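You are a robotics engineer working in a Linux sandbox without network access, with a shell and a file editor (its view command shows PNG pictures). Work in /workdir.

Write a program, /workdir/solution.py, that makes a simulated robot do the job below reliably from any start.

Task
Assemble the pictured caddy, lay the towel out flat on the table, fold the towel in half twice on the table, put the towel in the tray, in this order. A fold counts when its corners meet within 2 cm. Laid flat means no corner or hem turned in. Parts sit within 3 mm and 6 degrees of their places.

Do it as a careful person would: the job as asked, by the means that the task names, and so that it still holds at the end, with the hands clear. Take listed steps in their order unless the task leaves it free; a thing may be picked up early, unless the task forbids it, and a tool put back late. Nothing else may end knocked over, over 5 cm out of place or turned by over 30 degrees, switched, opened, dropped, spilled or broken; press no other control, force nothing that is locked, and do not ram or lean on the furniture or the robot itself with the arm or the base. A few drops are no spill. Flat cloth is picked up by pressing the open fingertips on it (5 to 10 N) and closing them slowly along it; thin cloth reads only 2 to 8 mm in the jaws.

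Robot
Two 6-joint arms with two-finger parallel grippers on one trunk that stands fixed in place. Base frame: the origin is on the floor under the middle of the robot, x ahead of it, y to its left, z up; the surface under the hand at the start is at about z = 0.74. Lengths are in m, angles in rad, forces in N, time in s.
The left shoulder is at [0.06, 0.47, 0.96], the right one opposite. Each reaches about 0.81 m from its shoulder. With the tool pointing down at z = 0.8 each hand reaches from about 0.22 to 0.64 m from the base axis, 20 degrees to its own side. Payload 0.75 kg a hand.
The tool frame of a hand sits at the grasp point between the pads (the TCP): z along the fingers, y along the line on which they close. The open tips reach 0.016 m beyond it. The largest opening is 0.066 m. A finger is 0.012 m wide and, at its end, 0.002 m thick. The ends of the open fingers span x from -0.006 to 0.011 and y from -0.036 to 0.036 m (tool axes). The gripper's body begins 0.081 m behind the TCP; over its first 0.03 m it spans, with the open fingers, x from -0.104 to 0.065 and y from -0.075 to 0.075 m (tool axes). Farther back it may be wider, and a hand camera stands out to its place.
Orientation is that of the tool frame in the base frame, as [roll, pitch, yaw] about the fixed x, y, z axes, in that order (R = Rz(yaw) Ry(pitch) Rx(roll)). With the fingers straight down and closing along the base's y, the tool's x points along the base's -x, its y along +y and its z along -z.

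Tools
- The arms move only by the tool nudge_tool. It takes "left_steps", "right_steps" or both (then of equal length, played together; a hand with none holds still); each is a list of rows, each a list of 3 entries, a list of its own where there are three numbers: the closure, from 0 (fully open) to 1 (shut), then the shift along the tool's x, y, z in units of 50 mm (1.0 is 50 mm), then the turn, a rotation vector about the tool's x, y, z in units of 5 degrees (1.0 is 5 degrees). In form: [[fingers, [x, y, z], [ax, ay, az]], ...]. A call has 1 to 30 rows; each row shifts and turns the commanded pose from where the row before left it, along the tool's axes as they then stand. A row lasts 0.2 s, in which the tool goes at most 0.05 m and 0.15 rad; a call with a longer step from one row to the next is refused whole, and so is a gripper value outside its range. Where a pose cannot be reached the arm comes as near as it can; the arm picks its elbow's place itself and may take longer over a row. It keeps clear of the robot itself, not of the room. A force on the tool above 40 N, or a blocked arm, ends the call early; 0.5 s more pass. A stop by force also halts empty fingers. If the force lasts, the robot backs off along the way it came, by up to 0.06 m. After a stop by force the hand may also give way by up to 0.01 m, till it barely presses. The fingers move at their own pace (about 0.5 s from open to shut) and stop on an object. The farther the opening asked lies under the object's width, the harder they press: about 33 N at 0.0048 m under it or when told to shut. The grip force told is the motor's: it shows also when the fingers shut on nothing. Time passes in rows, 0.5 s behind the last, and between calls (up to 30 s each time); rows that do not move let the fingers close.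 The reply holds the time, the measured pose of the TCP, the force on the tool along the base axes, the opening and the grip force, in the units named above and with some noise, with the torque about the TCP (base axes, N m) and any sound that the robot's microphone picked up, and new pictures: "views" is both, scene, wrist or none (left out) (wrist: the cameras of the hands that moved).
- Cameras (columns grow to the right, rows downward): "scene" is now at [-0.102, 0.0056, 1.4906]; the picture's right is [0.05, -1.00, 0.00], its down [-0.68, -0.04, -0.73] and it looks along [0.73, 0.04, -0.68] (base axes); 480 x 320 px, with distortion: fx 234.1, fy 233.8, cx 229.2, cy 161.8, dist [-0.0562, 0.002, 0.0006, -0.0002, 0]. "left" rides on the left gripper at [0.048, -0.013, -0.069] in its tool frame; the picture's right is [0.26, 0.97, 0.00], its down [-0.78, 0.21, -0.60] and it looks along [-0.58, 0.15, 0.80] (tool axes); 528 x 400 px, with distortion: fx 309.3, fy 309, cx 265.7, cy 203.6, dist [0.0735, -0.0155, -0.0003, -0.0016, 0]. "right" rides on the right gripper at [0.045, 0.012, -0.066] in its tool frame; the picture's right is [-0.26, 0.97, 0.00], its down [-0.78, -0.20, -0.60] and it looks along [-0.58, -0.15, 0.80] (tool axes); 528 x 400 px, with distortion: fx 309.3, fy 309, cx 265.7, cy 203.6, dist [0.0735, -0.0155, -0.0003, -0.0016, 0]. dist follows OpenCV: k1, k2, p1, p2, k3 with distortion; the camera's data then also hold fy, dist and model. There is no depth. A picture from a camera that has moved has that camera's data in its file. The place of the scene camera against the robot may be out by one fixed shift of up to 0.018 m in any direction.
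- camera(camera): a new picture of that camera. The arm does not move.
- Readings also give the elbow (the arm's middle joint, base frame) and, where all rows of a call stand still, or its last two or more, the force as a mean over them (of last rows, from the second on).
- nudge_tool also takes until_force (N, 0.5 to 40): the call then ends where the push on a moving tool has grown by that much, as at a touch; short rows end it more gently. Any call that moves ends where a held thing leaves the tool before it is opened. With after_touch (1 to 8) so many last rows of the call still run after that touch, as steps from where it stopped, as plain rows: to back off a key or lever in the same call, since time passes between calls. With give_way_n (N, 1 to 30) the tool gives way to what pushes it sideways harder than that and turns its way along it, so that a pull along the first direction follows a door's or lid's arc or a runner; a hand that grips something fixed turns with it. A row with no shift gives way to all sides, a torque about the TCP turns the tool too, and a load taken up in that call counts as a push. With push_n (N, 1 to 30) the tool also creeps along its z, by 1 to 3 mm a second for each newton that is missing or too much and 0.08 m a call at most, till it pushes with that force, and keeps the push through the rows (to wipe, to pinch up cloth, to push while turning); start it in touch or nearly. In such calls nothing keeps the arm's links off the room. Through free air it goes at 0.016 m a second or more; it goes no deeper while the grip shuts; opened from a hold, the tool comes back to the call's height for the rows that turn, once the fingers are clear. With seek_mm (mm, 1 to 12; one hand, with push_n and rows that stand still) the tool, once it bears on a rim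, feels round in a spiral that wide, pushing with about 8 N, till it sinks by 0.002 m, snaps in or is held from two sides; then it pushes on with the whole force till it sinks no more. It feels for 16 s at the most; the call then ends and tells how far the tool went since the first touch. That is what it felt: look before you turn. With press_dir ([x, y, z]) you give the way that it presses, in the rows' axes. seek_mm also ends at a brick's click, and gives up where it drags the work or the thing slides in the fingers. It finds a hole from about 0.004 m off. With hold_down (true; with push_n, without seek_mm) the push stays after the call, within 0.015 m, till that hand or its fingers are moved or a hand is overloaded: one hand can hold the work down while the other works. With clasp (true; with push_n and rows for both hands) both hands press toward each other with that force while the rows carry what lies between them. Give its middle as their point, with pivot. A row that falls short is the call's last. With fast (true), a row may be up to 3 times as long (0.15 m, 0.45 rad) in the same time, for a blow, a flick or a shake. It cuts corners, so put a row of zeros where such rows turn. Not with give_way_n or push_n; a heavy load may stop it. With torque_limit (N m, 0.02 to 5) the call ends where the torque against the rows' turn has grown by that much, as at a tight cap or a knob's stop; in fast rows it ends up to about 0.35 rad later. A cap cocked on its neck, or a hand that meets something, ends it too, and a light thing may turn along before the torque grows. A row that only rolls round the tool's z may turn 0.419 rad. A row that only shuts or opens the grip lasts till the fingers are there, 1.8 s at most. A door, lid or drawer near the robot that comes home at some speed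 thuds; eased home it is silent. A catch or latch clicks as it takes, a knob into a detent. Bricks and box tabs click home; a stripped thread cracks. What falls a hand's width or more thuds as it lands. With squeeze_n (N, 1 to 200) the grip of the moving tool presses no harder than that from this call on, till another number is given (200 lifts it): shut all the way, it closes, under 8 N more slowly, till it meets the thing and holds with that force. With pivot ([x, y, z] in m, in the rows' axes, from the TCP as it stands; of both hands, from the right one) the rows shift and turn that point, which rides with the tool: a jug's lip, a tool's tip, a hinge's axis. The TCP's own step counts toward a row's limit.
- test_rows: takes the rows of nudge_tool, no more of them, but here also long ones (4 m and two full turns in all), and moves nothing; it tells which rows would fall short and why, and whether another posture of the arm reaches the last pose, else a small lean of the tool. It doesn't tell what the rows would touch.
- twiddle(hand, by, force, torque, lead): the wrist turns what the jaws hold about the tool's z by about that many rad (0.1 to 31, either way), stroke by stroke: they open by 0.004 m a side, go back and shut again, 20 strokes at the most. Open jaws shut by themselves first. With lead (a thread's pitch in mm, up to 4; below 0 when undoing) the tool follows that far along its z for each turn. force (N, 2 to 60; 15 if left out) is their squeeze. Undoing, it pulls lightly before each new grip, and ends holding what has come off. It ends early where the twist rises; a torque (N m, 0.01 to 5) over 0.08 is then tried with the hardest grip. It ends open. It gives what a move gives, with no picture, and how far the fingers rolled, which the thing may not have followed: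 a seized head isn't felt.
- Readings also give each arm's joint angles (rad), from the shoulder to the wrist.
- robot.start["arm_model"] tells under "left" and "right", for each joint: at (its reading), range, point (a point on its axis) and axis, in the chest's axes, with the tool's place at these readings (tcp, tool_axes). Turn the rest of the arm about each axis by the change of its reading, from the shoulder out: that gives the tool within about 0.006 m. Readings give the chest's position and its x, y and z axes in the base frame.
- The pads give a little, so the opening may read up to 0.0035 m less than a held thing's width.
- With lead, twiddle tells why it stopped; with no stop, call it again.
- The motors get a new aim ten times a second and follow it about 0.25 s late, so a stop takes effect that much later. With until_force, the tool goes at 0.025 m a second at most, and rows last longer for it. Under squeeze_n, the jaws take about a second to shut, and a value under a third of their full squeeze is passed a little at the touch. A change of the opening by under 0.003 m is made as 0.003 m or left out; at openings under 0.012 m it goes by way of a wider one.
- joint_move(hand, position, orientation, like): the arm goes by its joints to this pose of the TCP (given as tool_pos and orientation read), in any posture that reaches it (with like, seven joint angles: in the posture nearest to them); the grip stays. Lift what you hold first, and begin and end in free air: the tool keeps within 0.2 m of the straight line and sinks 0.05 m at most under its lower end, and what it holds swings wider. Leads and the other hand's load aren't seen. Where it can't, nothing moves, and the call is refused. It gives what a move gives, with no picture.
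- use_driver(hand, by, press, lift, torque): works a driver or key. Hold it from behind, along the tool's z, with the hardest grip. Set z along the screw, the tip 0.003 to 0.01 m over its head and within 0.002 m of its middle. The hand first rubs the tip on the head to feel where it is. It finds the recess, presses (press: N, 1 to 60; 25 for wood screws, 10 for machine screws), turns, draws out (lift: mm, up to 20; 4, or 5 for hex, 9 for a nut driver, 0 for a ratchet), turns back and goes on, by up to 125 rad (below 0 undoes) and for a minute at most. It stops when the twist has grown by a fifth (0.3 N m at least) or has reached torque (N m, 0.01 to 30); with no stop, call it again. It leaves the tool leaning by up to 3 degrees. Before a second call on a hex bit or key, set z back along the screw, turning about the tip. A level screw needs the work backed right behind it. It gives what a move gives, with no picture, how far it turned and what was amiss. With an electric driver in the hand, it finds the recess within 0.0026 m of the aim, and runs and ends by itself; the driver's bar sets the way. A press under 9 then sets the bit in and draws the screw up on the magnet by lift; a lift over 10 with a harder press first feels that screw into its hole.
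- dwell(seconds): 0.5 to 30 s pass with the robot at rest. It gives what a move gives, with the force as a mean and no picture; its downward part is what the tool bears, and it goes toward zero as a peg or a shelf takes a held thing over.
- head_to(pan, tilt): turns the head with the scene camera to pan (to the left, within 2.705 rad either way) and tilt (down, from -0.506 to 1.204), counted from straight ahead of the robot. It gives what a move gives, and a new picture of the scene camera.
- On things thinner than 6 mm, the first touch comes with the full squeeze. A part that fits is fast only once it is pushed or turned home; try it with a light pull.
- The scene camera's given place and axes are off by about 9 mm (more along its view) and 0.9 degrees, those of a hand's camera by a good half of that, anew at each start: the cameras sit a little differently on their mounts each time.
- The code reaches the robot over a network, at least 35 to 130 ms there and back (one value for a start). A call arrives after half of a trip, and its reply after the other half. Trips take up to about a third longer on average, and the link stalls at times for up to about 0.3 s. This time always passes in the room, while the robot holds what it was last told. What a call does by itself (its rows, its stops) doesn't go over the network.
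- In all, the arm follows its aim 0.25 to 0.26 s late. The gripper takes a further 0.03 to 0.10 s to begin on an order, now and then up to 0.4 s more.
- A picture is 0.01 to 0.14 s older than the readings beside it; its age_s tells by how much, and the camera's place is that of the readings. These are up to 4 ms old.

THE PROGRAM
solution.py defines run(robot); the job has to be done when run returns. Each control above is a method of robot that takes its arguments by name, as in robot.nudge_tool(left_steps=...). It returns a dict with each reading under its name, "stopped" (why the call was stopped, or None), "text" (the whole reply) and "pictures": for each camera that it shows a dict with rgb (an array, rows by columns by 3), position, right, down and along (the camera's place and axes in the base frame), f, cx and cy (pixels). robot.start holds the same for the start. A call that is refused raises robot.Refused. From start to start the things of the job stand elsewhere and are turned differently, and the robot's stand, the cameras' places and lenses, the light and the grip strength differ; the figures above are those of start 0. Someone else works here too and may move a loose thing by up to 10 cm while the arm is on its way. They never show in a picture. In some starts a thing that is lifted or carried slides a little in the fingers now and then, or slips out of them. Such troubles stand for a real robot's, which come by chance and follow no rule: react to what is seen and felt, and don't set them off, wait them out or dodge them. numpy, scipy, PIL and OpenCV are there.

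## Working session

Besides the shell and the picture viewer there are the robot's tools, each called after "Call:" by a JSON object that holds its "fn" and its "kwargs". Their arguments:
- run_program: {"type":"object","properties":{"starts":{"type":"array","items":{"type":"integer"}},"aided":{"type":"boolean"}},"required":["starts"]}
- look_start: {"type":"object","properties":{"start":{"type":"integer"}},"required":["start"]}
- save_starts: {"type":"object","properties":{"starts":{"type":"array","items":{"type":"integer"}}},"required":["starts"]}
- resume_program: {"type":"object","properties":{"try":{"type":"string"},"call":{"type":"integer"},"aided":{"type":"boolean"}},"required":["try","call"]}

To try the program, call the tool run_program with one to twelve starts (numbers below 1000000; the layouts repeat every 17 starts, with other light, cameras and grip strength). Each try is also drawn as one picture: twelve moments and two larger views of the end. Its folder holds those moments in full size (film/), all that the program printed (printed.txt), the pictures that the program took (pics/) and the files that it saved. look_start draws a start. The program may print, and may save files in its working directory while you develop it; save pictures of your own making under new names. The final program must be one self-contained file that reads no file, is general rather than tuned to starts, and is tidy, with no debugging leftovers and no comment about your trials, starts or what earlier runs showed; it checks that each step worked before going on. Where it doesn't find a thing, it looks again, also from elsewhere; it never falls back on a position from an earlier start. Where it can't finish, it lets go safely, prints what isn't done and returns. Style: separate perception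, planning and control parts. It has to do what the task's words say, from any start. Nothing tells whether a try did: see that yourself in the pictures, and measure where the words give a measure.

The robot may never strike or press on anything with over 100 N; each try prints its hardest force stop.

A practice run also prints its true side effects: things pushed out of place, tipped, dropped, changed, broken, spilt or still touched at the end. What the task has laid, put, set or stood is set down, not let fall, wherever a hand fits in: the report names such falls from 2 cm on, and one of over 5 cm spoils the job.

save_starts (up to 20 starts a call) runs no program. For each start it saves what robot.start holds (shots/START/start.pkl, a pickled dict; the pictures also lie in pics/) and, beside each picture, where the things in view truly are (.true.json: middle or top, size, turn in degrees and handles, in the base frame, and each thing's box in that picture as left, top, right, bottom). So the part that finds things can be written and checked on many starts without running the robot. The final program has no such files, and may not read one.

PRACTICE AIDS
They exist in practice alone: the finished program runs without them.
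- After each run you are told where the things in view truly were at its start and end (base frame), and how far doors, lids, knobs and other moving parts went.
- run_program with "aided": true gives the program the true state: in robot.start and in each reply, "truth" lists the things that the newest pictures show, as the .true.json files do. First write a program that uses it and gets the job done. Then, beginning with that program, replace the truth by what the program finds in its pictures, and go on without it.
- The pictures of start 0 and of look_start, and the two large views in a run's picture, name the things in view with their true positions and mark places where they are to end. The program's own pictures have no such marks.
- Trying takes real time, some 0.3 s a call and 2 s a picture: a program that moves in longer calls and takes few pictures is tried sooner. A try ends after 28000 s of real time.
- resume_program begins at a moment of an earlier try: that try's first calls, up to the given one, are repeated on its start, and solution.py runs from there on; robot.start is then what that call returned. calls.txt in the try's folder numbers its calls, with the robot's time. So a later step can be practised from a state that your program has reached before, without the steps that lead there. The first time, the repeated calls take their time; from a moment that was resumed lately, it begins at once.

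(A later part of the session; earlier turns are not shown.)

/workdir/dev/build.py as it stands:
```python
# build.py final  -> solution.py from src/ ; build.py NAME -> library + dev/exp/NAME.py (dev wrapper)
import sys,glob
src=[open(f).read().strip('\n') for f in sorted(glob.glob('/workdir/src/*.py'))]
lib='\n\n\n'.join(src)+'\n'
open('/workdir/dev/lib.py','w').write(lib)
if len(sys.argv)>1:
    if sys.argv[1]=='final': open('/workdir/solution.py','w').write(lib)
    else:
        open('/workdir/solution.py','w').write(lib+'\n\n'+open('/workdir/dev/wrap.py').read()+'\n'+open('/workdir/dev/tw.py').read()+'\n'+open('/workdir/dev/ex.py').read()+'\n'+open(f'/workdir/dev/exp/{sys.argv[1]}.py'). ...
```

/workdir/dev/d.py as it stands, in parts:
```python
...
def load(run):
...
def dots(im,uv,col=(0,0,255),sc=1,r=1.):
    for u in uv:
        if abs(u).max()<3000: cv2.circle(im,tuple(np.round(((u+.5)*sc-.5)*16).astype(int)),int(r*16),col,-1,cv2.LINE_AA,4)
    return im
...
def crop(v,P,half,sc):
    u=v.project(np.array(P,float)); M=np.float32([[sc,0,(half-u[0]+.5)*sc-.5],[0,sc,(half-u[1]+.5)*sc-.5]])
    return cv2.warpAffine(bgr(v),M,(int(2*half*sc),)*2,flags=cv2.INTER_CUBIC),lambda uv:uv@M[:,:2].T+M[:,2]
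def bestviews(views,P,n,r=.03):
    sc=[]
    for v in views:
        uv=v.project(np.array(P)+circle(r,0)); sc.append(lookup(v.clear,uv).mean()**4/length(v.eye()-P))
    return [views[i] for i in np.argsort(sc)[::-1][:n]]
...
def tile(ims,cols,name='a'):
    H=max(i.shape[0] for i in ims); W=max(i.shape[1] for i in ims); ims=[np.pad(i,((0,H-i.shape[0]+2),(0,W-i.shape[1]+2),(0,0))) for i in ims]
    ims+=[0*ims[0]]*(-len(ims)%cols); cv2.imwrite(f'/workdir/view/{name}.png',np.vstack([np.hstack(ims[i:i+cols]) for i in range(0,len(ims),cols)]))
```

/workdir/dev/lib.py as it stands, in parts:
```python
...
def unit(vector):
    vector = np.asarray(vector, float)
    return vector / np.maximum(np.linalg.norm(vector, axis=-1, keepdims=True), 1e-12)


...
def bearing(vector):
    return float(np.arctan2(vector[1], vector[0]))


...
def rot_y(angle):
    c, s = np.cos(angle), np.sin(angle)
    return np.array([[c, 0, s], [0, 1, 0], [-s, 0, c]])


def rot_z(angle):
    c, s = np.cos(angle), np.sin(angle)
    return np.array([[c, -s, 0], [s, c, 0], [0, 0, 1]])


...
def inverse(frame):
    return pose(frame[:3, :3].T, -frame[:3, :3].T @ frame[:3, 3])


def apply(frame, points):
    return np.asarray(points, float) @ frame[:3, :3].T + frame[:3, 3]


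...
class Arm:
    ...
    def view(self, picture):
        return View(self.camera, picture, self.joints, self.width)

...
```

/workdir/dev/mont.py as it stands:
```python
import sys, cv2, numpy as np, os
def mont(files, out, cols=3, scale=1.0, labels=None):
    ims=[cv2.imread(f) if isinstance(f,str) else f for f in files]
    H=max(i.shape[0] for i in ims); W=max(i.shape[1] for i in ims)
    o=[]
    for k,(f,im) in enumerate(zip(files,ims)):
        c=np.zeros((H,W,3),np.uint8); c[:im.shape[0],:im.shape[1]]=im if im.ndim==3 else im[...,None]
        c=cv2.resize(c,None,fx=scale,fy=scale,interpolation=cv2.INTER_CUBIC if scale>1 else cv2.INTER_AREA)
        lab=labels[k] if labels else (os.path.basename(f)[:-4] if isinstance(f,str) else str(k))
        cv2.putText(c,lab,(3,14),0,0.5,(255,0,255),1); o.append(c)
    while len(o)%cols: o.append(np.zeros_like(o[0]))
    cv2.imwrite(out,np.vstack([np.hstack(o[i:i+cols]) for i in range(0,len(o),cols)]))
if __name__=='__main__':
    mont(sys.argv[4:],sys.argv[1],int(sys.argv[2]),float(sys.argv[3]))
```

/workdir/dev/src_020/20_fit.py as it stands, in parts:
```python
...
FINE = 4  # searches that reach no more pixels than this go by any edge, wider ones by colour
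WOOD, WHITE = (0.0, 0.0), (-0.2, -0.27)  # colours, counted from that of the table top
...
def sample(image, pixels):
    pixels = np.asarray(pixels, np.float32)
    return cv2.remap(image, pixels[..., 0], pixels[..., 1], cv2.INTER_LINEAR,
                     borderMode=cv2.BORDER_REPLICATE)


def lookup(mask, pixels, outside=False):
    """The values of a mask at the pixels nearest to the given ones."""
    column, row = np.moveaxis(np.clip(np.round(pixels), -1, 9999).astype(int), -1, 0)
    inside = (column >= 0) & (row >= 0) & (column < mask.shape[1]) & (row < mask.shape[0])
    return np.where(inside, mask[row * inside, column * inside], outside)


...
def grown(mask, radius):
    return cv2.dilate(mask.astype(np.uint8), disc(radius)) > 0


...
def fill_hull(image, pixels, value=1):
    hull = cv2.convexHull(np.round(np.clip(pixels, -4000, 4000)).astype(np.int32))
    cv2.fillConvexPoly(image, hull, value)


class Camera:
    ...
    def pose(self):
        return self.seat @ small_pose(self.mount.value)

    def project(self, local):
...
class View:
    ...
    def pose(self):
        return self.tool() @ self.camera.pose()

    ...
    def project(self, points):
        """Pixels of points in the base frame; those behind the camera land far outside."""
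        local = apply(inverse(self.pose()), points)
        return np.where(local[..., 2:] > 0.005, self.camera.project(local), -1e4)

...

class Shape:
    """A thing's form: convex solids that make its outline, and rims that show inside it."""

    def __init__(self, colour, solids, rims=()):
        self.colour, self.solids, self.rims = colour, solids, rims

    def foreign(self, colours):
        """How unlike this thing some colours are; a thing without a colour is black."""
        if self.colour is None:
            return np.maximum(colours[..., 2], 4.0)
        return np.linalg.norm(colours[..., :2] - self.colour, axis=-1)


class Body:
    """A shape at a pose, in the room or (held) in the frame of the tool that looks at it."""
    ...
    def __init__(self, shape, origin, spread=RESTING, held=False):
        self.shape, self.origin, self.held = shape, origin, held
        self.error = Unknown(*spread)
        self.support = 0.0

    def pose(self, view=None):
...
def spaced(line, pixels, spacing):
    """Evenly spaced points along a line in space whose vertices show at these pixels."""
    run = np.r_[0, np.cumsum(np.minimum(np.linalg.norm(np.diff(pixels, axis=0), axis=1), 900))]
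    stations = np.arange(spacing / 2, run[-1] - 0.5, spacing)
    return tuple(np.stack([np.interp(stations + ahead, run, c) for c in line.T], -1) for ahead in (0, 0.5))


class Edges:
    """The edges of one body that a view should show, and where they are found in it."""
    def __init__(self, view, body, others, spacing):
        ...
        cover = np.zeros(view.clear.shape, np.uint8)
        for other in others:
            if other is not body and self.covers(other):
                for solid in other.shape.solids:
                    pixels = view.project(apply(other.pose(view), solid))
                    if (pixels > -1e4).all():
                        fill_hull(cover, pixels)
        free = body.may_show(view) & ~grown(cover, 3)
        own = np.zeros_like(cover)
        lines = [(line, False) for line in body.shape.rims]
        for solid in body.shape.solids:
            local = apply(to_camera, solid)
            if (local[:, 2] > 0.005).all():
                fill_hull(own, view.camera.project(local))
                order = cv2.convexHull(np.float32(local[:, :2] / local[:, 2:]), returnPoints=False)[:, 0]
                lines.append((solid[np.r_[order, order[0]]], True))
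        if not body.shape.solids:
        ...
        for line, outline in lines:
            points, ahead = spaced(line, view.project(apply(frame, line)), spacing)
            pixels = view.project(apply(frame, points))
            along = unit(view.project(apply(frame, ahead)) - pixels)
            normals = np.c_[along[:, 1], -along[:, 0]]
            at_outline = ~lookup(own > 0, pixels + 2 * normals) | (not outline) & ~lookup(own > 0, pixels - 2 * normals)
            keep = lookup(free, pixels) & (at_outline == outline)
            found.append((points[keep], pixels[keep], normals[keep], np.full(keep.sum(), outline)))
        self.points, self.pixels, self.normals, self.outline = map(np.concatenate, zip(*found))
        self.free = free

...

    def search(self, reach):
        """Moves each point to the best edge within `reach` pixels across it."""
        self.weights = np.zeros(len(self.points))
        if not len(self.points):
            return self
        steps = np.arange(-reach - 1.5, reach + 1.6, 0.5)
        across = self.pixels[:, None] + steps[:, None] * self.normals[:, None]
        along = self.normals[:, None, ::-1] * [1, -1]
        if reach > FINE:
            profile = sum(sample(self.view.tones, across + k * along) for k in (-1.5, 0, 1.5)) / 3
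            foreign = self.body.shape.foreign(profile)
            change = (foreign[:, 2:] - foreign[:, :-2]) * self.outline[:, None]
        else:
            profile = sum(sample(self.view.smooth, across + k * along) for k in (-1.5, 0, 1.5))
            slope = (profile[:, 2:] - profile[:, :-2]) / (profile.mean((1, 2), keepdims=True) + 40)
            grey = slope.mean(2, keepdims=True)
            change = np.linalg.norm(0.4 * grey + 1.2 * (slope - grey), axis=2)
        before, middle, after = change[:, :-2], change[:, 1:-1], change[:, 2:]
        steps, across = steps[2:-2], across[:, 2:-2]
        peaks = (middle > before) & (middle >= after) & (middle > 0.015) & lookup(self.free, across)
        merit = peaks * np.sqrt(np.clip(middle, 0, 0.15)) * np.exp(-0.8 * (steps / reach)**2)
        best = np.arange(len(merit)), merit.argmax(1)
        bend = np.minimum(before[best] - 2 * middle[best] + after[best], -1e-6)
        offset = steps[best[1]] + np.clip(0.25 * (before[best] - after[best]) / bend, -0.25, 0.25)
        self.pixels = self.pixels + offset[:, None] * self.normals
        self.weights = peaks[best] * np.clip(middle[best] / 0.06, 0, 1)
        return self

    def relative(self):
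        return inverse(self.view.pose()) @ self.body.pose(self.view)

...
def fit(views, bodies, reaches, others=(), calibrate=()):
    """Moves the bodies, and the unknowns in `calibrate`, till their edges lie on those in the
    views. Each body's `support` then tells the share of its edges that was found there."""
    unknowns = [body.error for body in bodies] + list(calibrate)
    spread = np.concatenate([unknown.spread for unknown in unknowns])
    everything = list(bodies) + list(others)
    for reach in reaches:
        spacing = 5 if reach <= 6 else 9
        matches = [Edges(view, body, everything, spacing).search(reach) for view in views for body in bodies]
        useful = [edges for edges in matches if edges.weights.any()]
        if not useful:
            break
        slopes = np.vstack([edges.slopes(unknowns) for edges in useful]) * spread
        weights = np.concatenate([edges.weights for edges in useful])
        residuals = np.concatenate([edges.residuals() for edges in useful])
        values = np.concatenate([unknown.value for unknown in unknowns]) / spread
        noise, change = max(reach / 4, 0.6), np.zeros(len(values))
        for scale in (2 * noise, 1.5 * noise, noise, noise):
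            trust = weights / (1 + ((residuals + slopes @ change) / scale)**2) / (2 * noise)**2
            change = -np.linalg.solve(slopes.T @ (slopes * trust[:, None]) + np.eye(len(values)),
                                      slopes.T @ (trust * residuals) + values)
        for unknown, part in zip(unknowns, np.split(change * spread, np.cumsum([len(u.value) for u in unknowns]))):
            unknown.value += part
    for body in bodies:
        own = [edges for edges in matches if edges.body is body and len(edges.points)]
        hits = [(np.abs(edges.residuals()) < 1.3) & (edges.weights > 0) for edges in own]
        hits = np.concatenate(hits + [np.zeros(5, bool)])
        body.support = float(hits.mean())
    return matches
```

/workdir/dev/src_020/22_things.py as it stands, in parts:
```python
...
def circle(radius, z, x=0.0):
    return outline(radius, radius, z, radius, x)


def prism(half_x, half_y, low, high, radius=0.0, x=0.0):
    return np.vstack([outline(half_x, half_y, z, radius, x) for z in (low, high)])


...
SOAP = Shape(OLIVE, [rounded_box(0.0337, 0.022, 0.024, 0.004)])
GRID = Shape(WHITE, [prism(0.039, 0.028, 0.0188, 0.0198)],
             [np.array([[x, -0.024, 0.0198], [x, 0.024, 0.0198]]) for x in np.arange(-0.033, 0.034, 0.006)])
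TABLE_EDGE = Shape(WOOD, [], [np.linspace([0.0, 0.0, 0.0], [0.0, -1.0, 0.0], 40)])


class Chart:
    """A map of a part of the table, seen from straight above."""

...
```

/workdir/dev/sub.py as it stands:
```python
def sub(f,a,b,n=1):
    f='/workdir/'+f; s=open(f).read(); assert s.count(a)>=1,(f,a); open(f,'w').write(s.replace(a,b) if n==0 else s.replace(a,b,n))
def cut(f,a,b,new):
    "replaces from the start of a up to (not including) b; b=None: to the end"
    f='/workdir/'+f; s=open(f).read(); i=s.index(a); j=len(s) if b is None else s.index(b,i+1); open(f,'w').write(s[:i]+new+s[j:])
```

View /workdir/view/a.png

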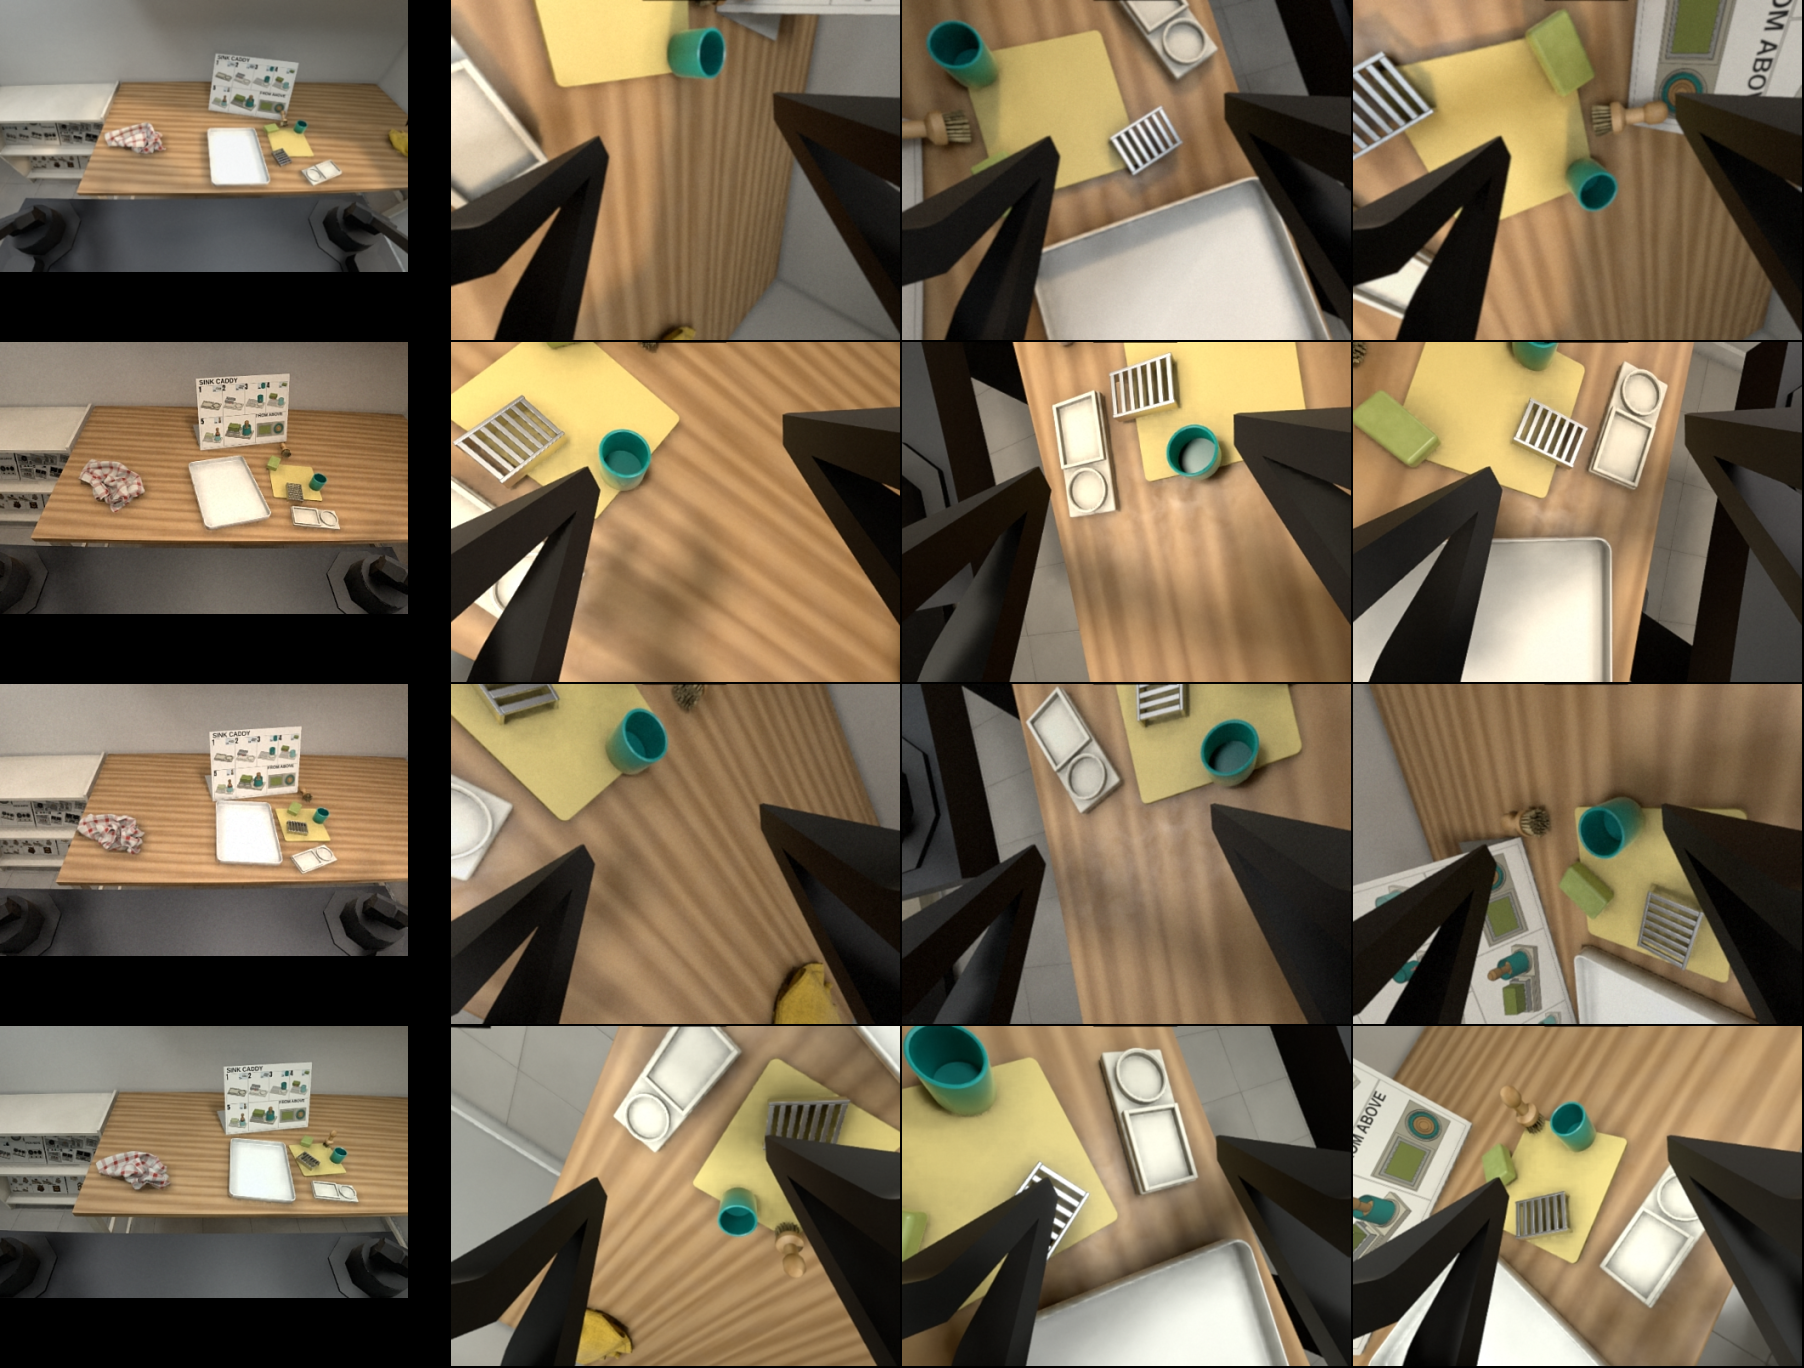

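```bash
cd /workdir/dev; cat > t24.py <<'E'
from d import *
ims=[]
for s in (0,3,4,2,9,11,12,13,16,7):
    rig,V,T=load(f'033_start{s}'); w=rig.w
    c=apply(w.toMine,T['pot brush']['centre'])
    for v in bestviews(V['right'],c,2,.04):
        a=crop(v,c,80,1.25)[0]
        t=cv2.GaussianBlur(v.tones,(0,0),1.)
        old=v.rgb; v.rgb=np.uint8(np.clip(np.dstack([128+t[...,0]*600,128+t[...,1]*600,128+0*t[...,0]]),0,255))
        b=crop(v,c,80,1.25)[0]
        ims+=[a,np.dstack([b[...,2]]*3),np.dstack([b[...,1]]*3)]
tile(ims,9)
E
python t24.py
```

```text
(no output)
```

View /workdir/view/a.png

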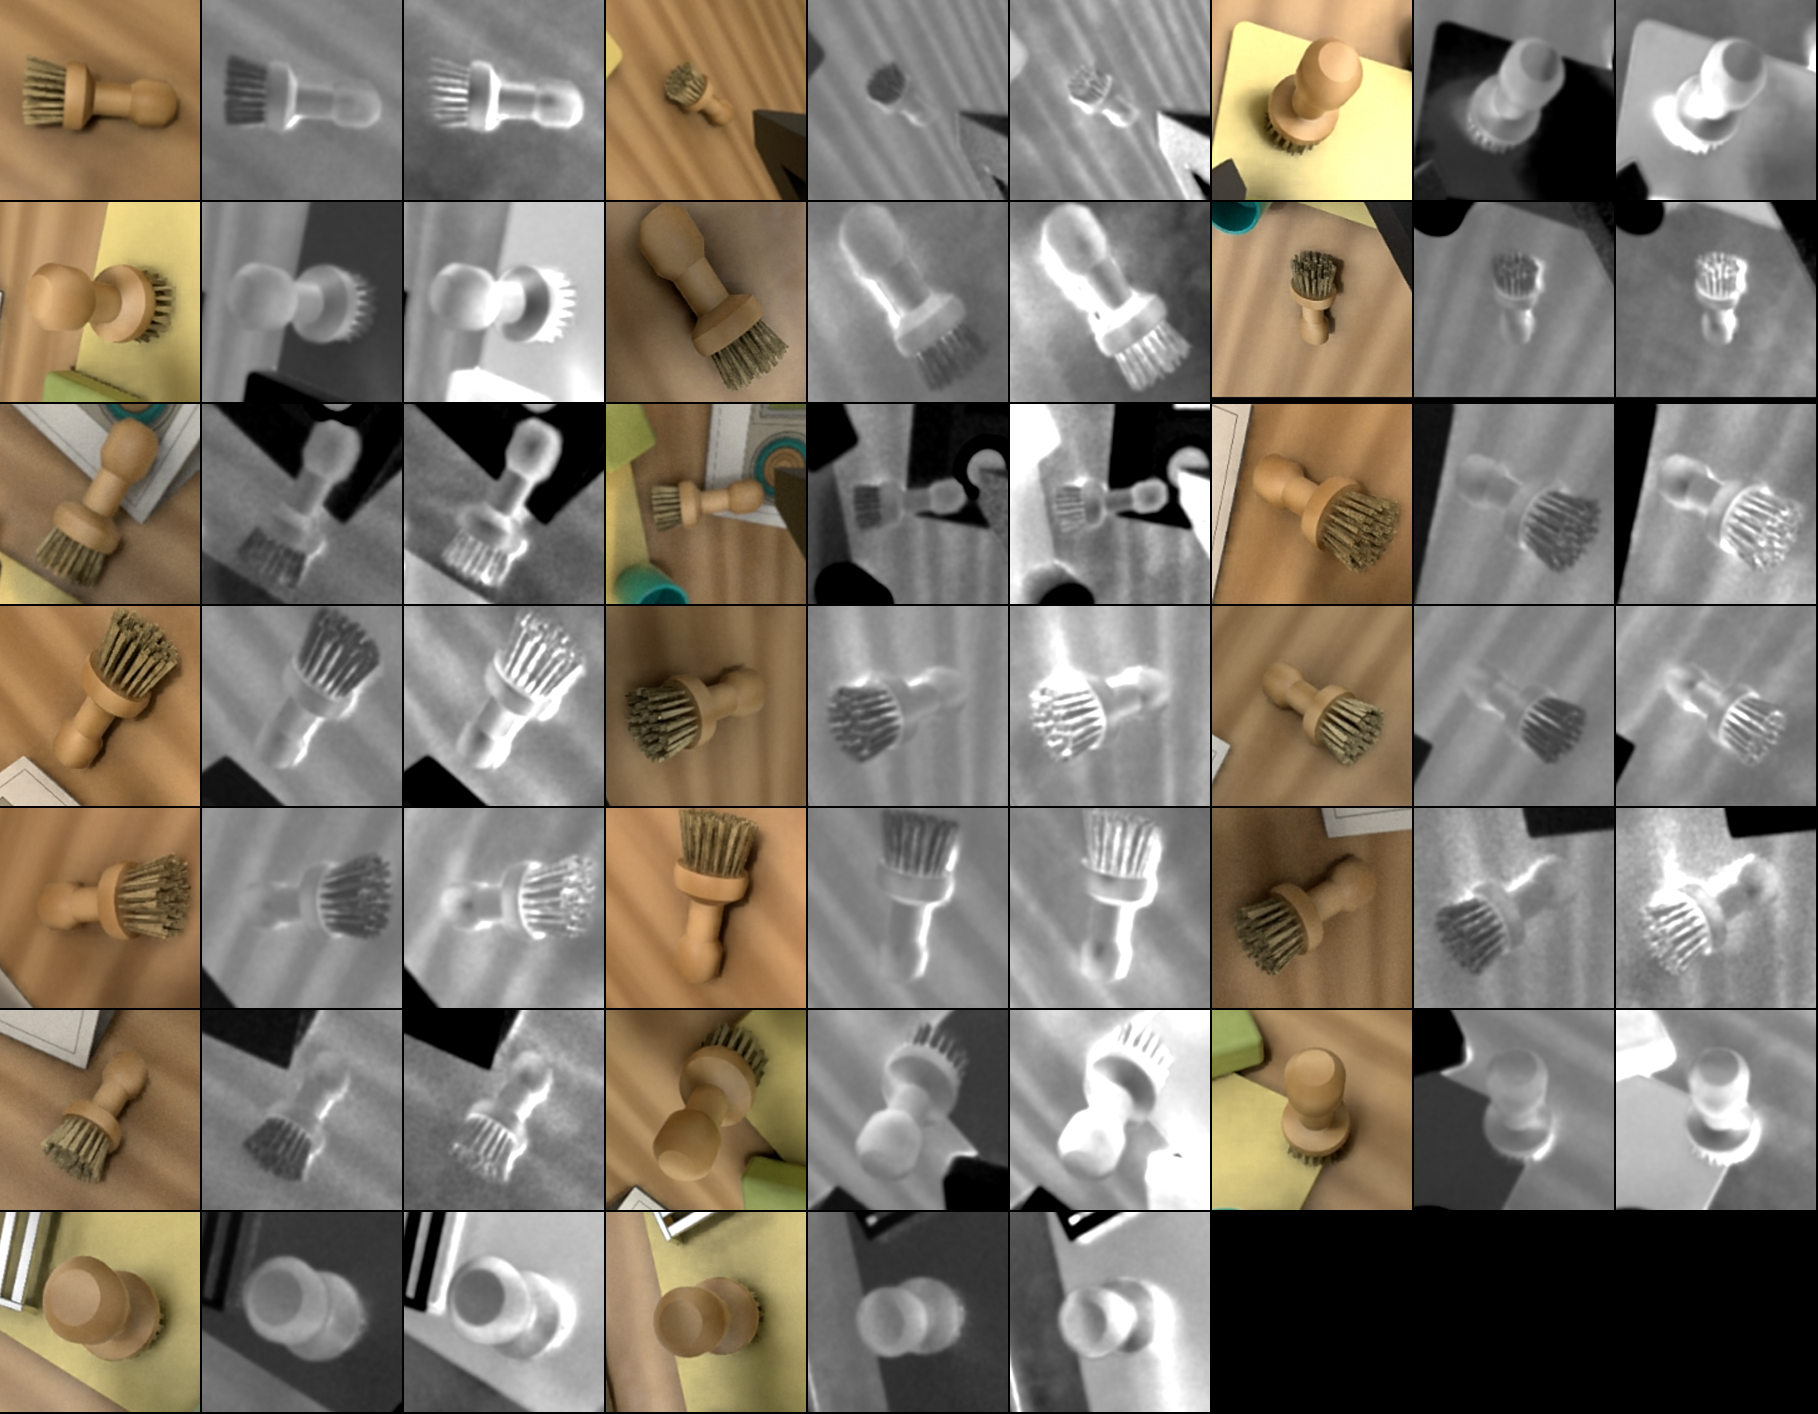

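```bash
cd /workdir/dev; cat > t22.py <<'E'
from d import *
ims=[]
for a in sys.argv[1:]:
    name,s,n=a.split(':')
    rig,V,T=load(f'033_start{s}'); w=rig.w
    c=apply(w.toMine,T[name]['centre'])
    for v in bestviews(V['right'],c,int(n),.04):
        ims.append(crop(v,c,100,2)[0])
tile(ims,4)
E
python t22.py 'soap grid:0:2' 'soap grid:2:2' 'soap grid:14:2' 'soap grid:12:2' 'sink caddy:4:2' 'brush cup:14:2'
```

```text
(no output)
```

View /workdir/view/a.png

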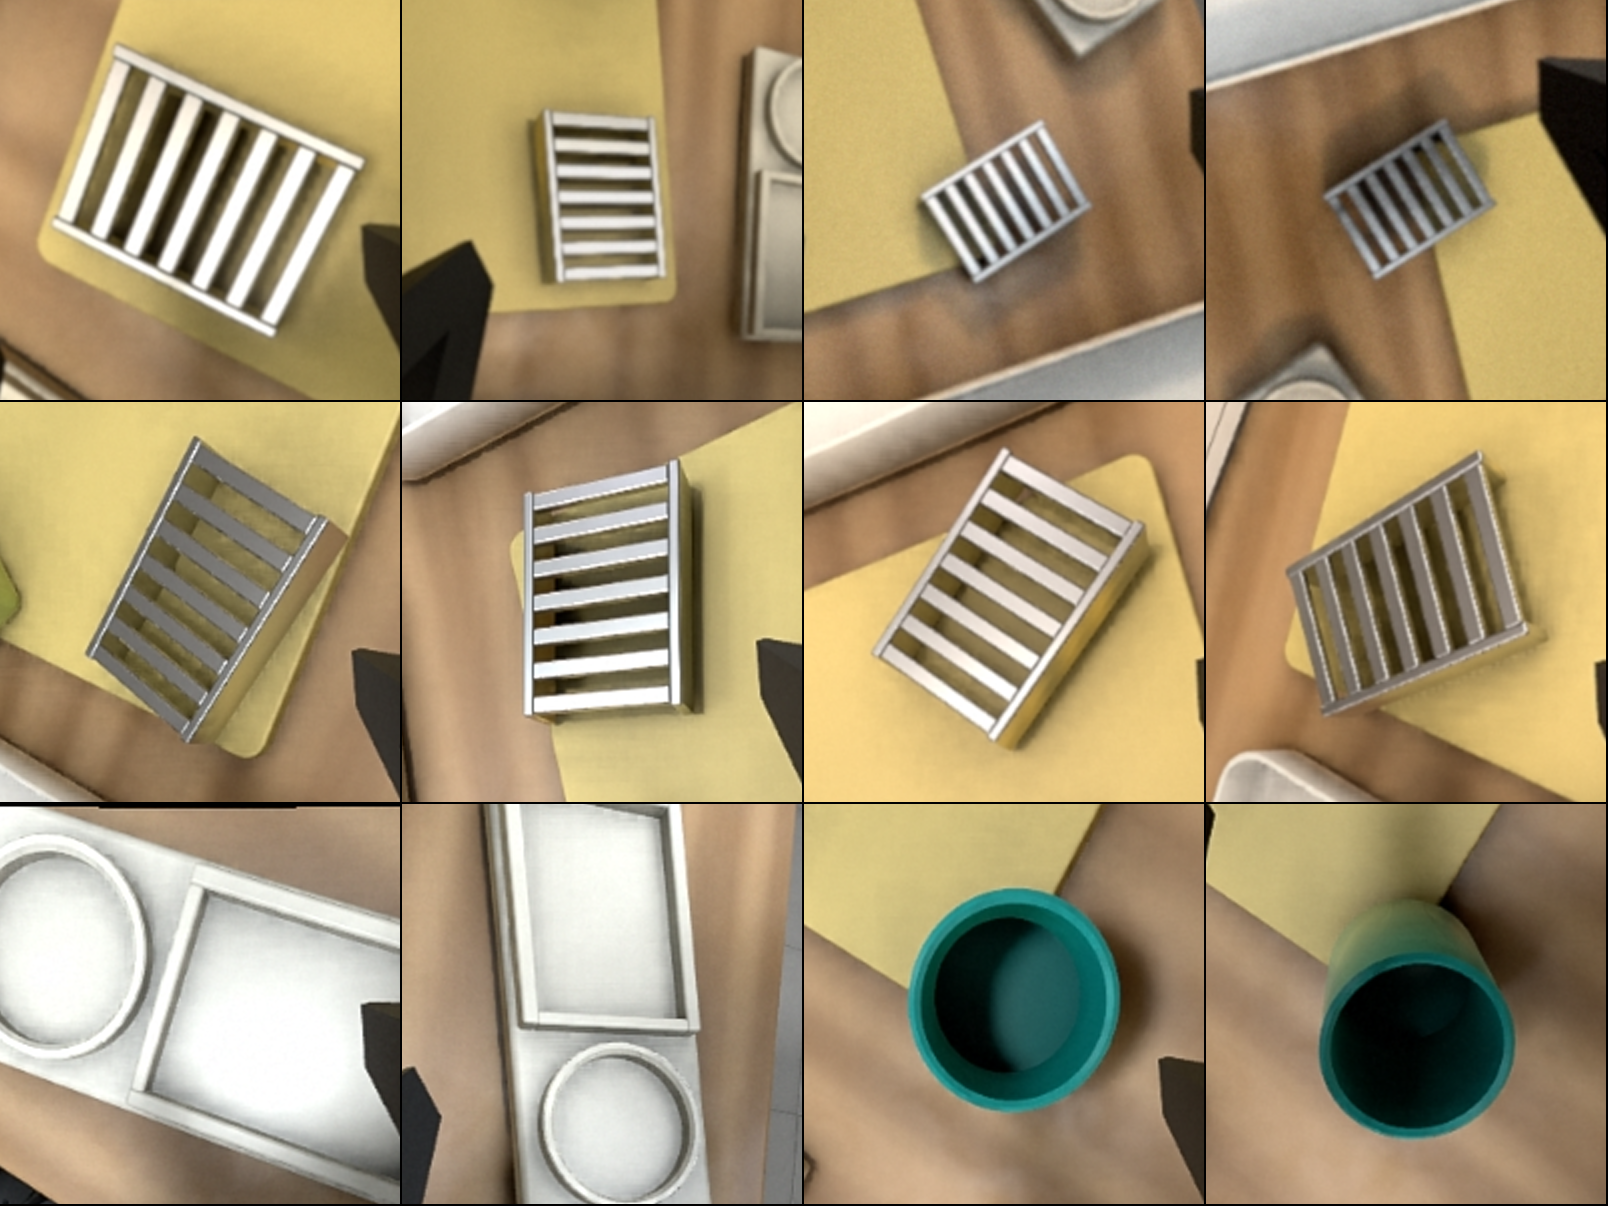

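```bash
cd /workdir/dev; cat > e.py <<'E'
from sub import *
cut('src/20_fit.py','class Shape:','    def foreign(','''class Shape:
    """A thing's form: convex solids that make its outline, and rims that show inside it. The
    solids of a shape without rims are stacked along z, and their outlines show on each other."""

    def __init__(self, colour, solids, rims=()):
        self.colour, self.solids, self.rims = colour, solids, rims

''')
cut('src/20_fit.py','        own = np.zeros_like(cover)','        self.points, self.pixels, self.normals','''        own, eye = np.zeros_like(cover), inverse(to_camera)[2, 3]
        lines = [(line, not body.shape.solids, free) for line in body.shape.rims]
        for solid in sorted(body.shape.solids, key=lambda solid: abs(eye - np.clip(eye, solid[:, 2].min(), solid[:, 2].max()))):
            local = apply(to_camera, solid)
            if (local[:, 2] > 0.005).all():
                order = cv2.convexHull(np.float32(local[:, :2] / local[:, 2:]), returnPoints=False)[:, 0]
                lines.append((solid[np.r_[order, order[0]]], True, free & ~grown(own, 1) if own.any() else free))
                fill_hull(own, view.camera.project(local))
        found = [(np.zeros((0, 3)), np.zeros((0, 2)), np.zeros((0, 2)), np.zeros(0, bool))]
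        for line, outline, visible in lines:
            points, ahead = spaced(line, view.project(apply(frame, line)), spacing)
            pixels = view.project(apply(frame, points))
            along = unit(view.project(apply(frame, ahead)) - pixels)
            normals = np.c_[along[:, 1], -along[:, 0]]
            at_outline = ~lookup(own, pixels + 2 * normals).astype(bool) | (not outline) & (lookup(own, pixels - 2 * normals) == 0)
            keep = lookup(visible, pixels) & ((at_outline == outline) | (not body.shape.rims))
            found.append((points[keep], pixels[keep], normals[keep], at_outline[keep] & outline))
''')
cut('src/20_fit.py','    def search(self, reach):','        before, middle, after =','''    def profiles(self, image, steps):
        """What an image shows on lines across the edges."""
        across = self.pixels[:, None] + steps[:, None] * self.normals[:, None]
        along = self.normals[:, None, ::-1] * [1, -1]
        return sum(sample(image, across + k * along) for k in (-1.5, 0, 1.5)) / 3

    def contrast(self, steps):
        """How sharply the picture changes between each of these steps and the next but one."""
        profile = self.profiles(self.view.smooth, steps)
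        slope = (profile[:, 2:] - profile[:, :-2]) / (profile.mean((1, 2), keepdims=True) + 13)
        grey = slope.mean(2, keepdims=True)
        return np.linalg.norm(0.4 * grey + 1.2 * (slope - grey), axis=2)

    def search(self, reach):
        """Moves each point to the best edge within `reach` pixels across it."""
        self.weights = np.zeros(len(self.points))
        if not len(self.points):
            return self
        steps = np.arange(-reach - 1.5, reach + 1.6, 0.5)
        across = self.pixels[:, None] + steps[:, None] * self.normals[:, None]
        if reach > FINE:
            foreign = self.body.shape.foreign(self.profiles(self.view.tones, steps))
            change = (foreign[:, 2:] - foreign[:, :-2]) * self.outline[:, None]
        else:
            change = self.contrast(steps)
''')
sub('src/20_fit.py','''        body.support = float(hits.mean())
    return matches''','''        body.support, body.shown = float(hits.mean()), len(hits) - 5
    return matches


def scan(views, body, others, reach):
    """Tries many poses round a body's own, within `reach` pixels, and takes the one at which its
    edges meet the most contrast. Returns that contrast, from 0 to 1."""
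    matches = [edges for view in views if len((edges := Edges(view, body, others, 6)).points)]
    if not matches:
        return 0.0
    contrast = np.vstack([edges.contrast(np.arange(-reach - 0.5, reach + 0.6, 0.5)) for edges in matches])
    evidence = np.sqrt(np.clip(contrast / 0.08, 0, 1))
    evidence -= gaussian_filter1d(evidence, 10, axis=1)
    slopes = np.float32(np.vstack([edges.slopes([body.error]) for edges in matches]) * body.error.spread)
    random, best, points = np.random.default_rng(0), np.zeros((1, 6)), np.arange(len(slopes))
    for scale, blur, count in ((1.0, 4, 1200), (0.4, 3, 600), (0.2, 2, 400), (0.08, 1, 300)):
        trials = np.vstack([best, best[np.arange(count) % len(best)] + scale * random.normal(size=(count, 6))])
        columns = np.clip(2 * (np.float32(trials) @ slopes.T + reach) + 0.5, 0, 4 * reach).astype(int)
        scores = gaussian_filter1d(evidence, blur, axis=1)[points, columns].sum(1) / (len(points) + 20)
        scores -= 0.001 * (trials**2).sum(1)
        best = trials[np.argsort(-scores)[:6]]
    body.error.value += best[0] * body.error.spread
    return float(scores.max())''')
sub('src/20_fit.py',"        self.support = 0.0\n","        self.support, self.shown = 0.0, 0\n")
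sub('src/20_fit.py','''Each body's `support` then tells the share of its edges that was found there."""''','''Each body then tells how many points of its edges are `shown` in the views, and as
    `support` the share of them that was found there."""''')
cut('src/22_things.py','GRID = Shape(','TABLE_EDGE =','''GRID = Shape(WHITE, [prism(0.039, 0.028, 0.0188, 0.0198)],
             [np.array([[x, -0.024, 0.0198], [x, 0.024, 0.0198]]) for x in np.arange(-0.033, 0.034, 0.006)])
BRUSH = Shape(WOOD, [np.vstack([circle(radius / 1000, z / 1000) for radius, z in part]) for part in (
    ((17.5, 0), (14, 23)), ((19, 23), (19, 31), (11, 37)), ((9.3, 37), (8, 57)),
    ((8, 57), (12, 63), (13, 70), (12, 78), (8, 84)))])
LEAFLET = Shape(WHITE, [np.array([[x, y, z] for x, z in ((0, 0), (0.135, 0.265), (0.139, 0.263), (0.004, 0)) for y in (-0.21, 0.21)])])
''')
E
python e.py; python build.py; cat > t25.py <<'E'
from d import *
ims=[]
for s in (0,9,11,12):
    rig,V,T=load(f'033_start{s}'); w=rig.w
    t=T['pot brush']; c=apply(w.toMine,t['centre']); views=bestviews(V['right'],c,4,.05)
    res=[]; t0=time.time()
    for yaw in np.radians(np.arange(0,360,20)):
        R=rot_z(yaw)@rot_y(np.radians(96)); b=Body(BRUSH,pose(R,c-R[:,2]*.042),(.12,.02,1e-5,.001,.004,.003))
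        res.append((scan(views,b,[],25),yaw,b))
    res.sort(key=lambda r:-r[0]); b=res[0][2]; b=Body(BRUSH,b.pose(),(.05,.05,1e-5,.003,.003,.003)); m=fit(views,[b],[4,3,2,2])
    print(s,t['yaw'],[(round(r[0],3),round(np.degrees(r[1]))) for r in res[:5]],round(b.support,2),np.round((apply(b.pose(),[0,0,.042])-c)*1000,1),np.degrees(bearing(b.pose()[:3,2])).round(),np.degrees(np.arccos(b.pose()[2,2])).round(1),time.time()-t0)
    for v in views[:3]:
        im,f=crop(v,c,70,3.5)
        for e in m:
            if e.view is v: dots(im,f(v.camera.project(apply(e.relative(),e.points))),(0,255,0),1,1.5)
        ims.append(im)
tile(ims,4)
E
python t25.py
```

```text
0 52.0 [(0.126, 300), (0.067, 280), (0.049, 320), (0.042, 120), (0.03, 100)] 0.65 [ 1.9  0.9 -2.2] -60.0 96.4 0.3236668109893799
9 66.0 [(0.122, 0), (0.046, 340), (0.044, 200), (0.041, 180), (0.034, 20)] 0.64 [ 2.2 -0.4 -2.7] -1.0 97.5 0.417466402053833
11 -93.0 [(0.119, 0), (0.117, 340), (0.033, 180), (0.031, 140), (0.03, 20)] 0.71 [ 2.8 -1.6 -3.7] -9.0 96.3 0.3630402088165283
12 112.0 [(0.114, 20), (0.075, 40), (0.027, 180), (0.027, 200), (0.027, 220)] 0.6 [ 0.8 -1.1 -1.7] 26.0 96.8 0.37622523307800293
```

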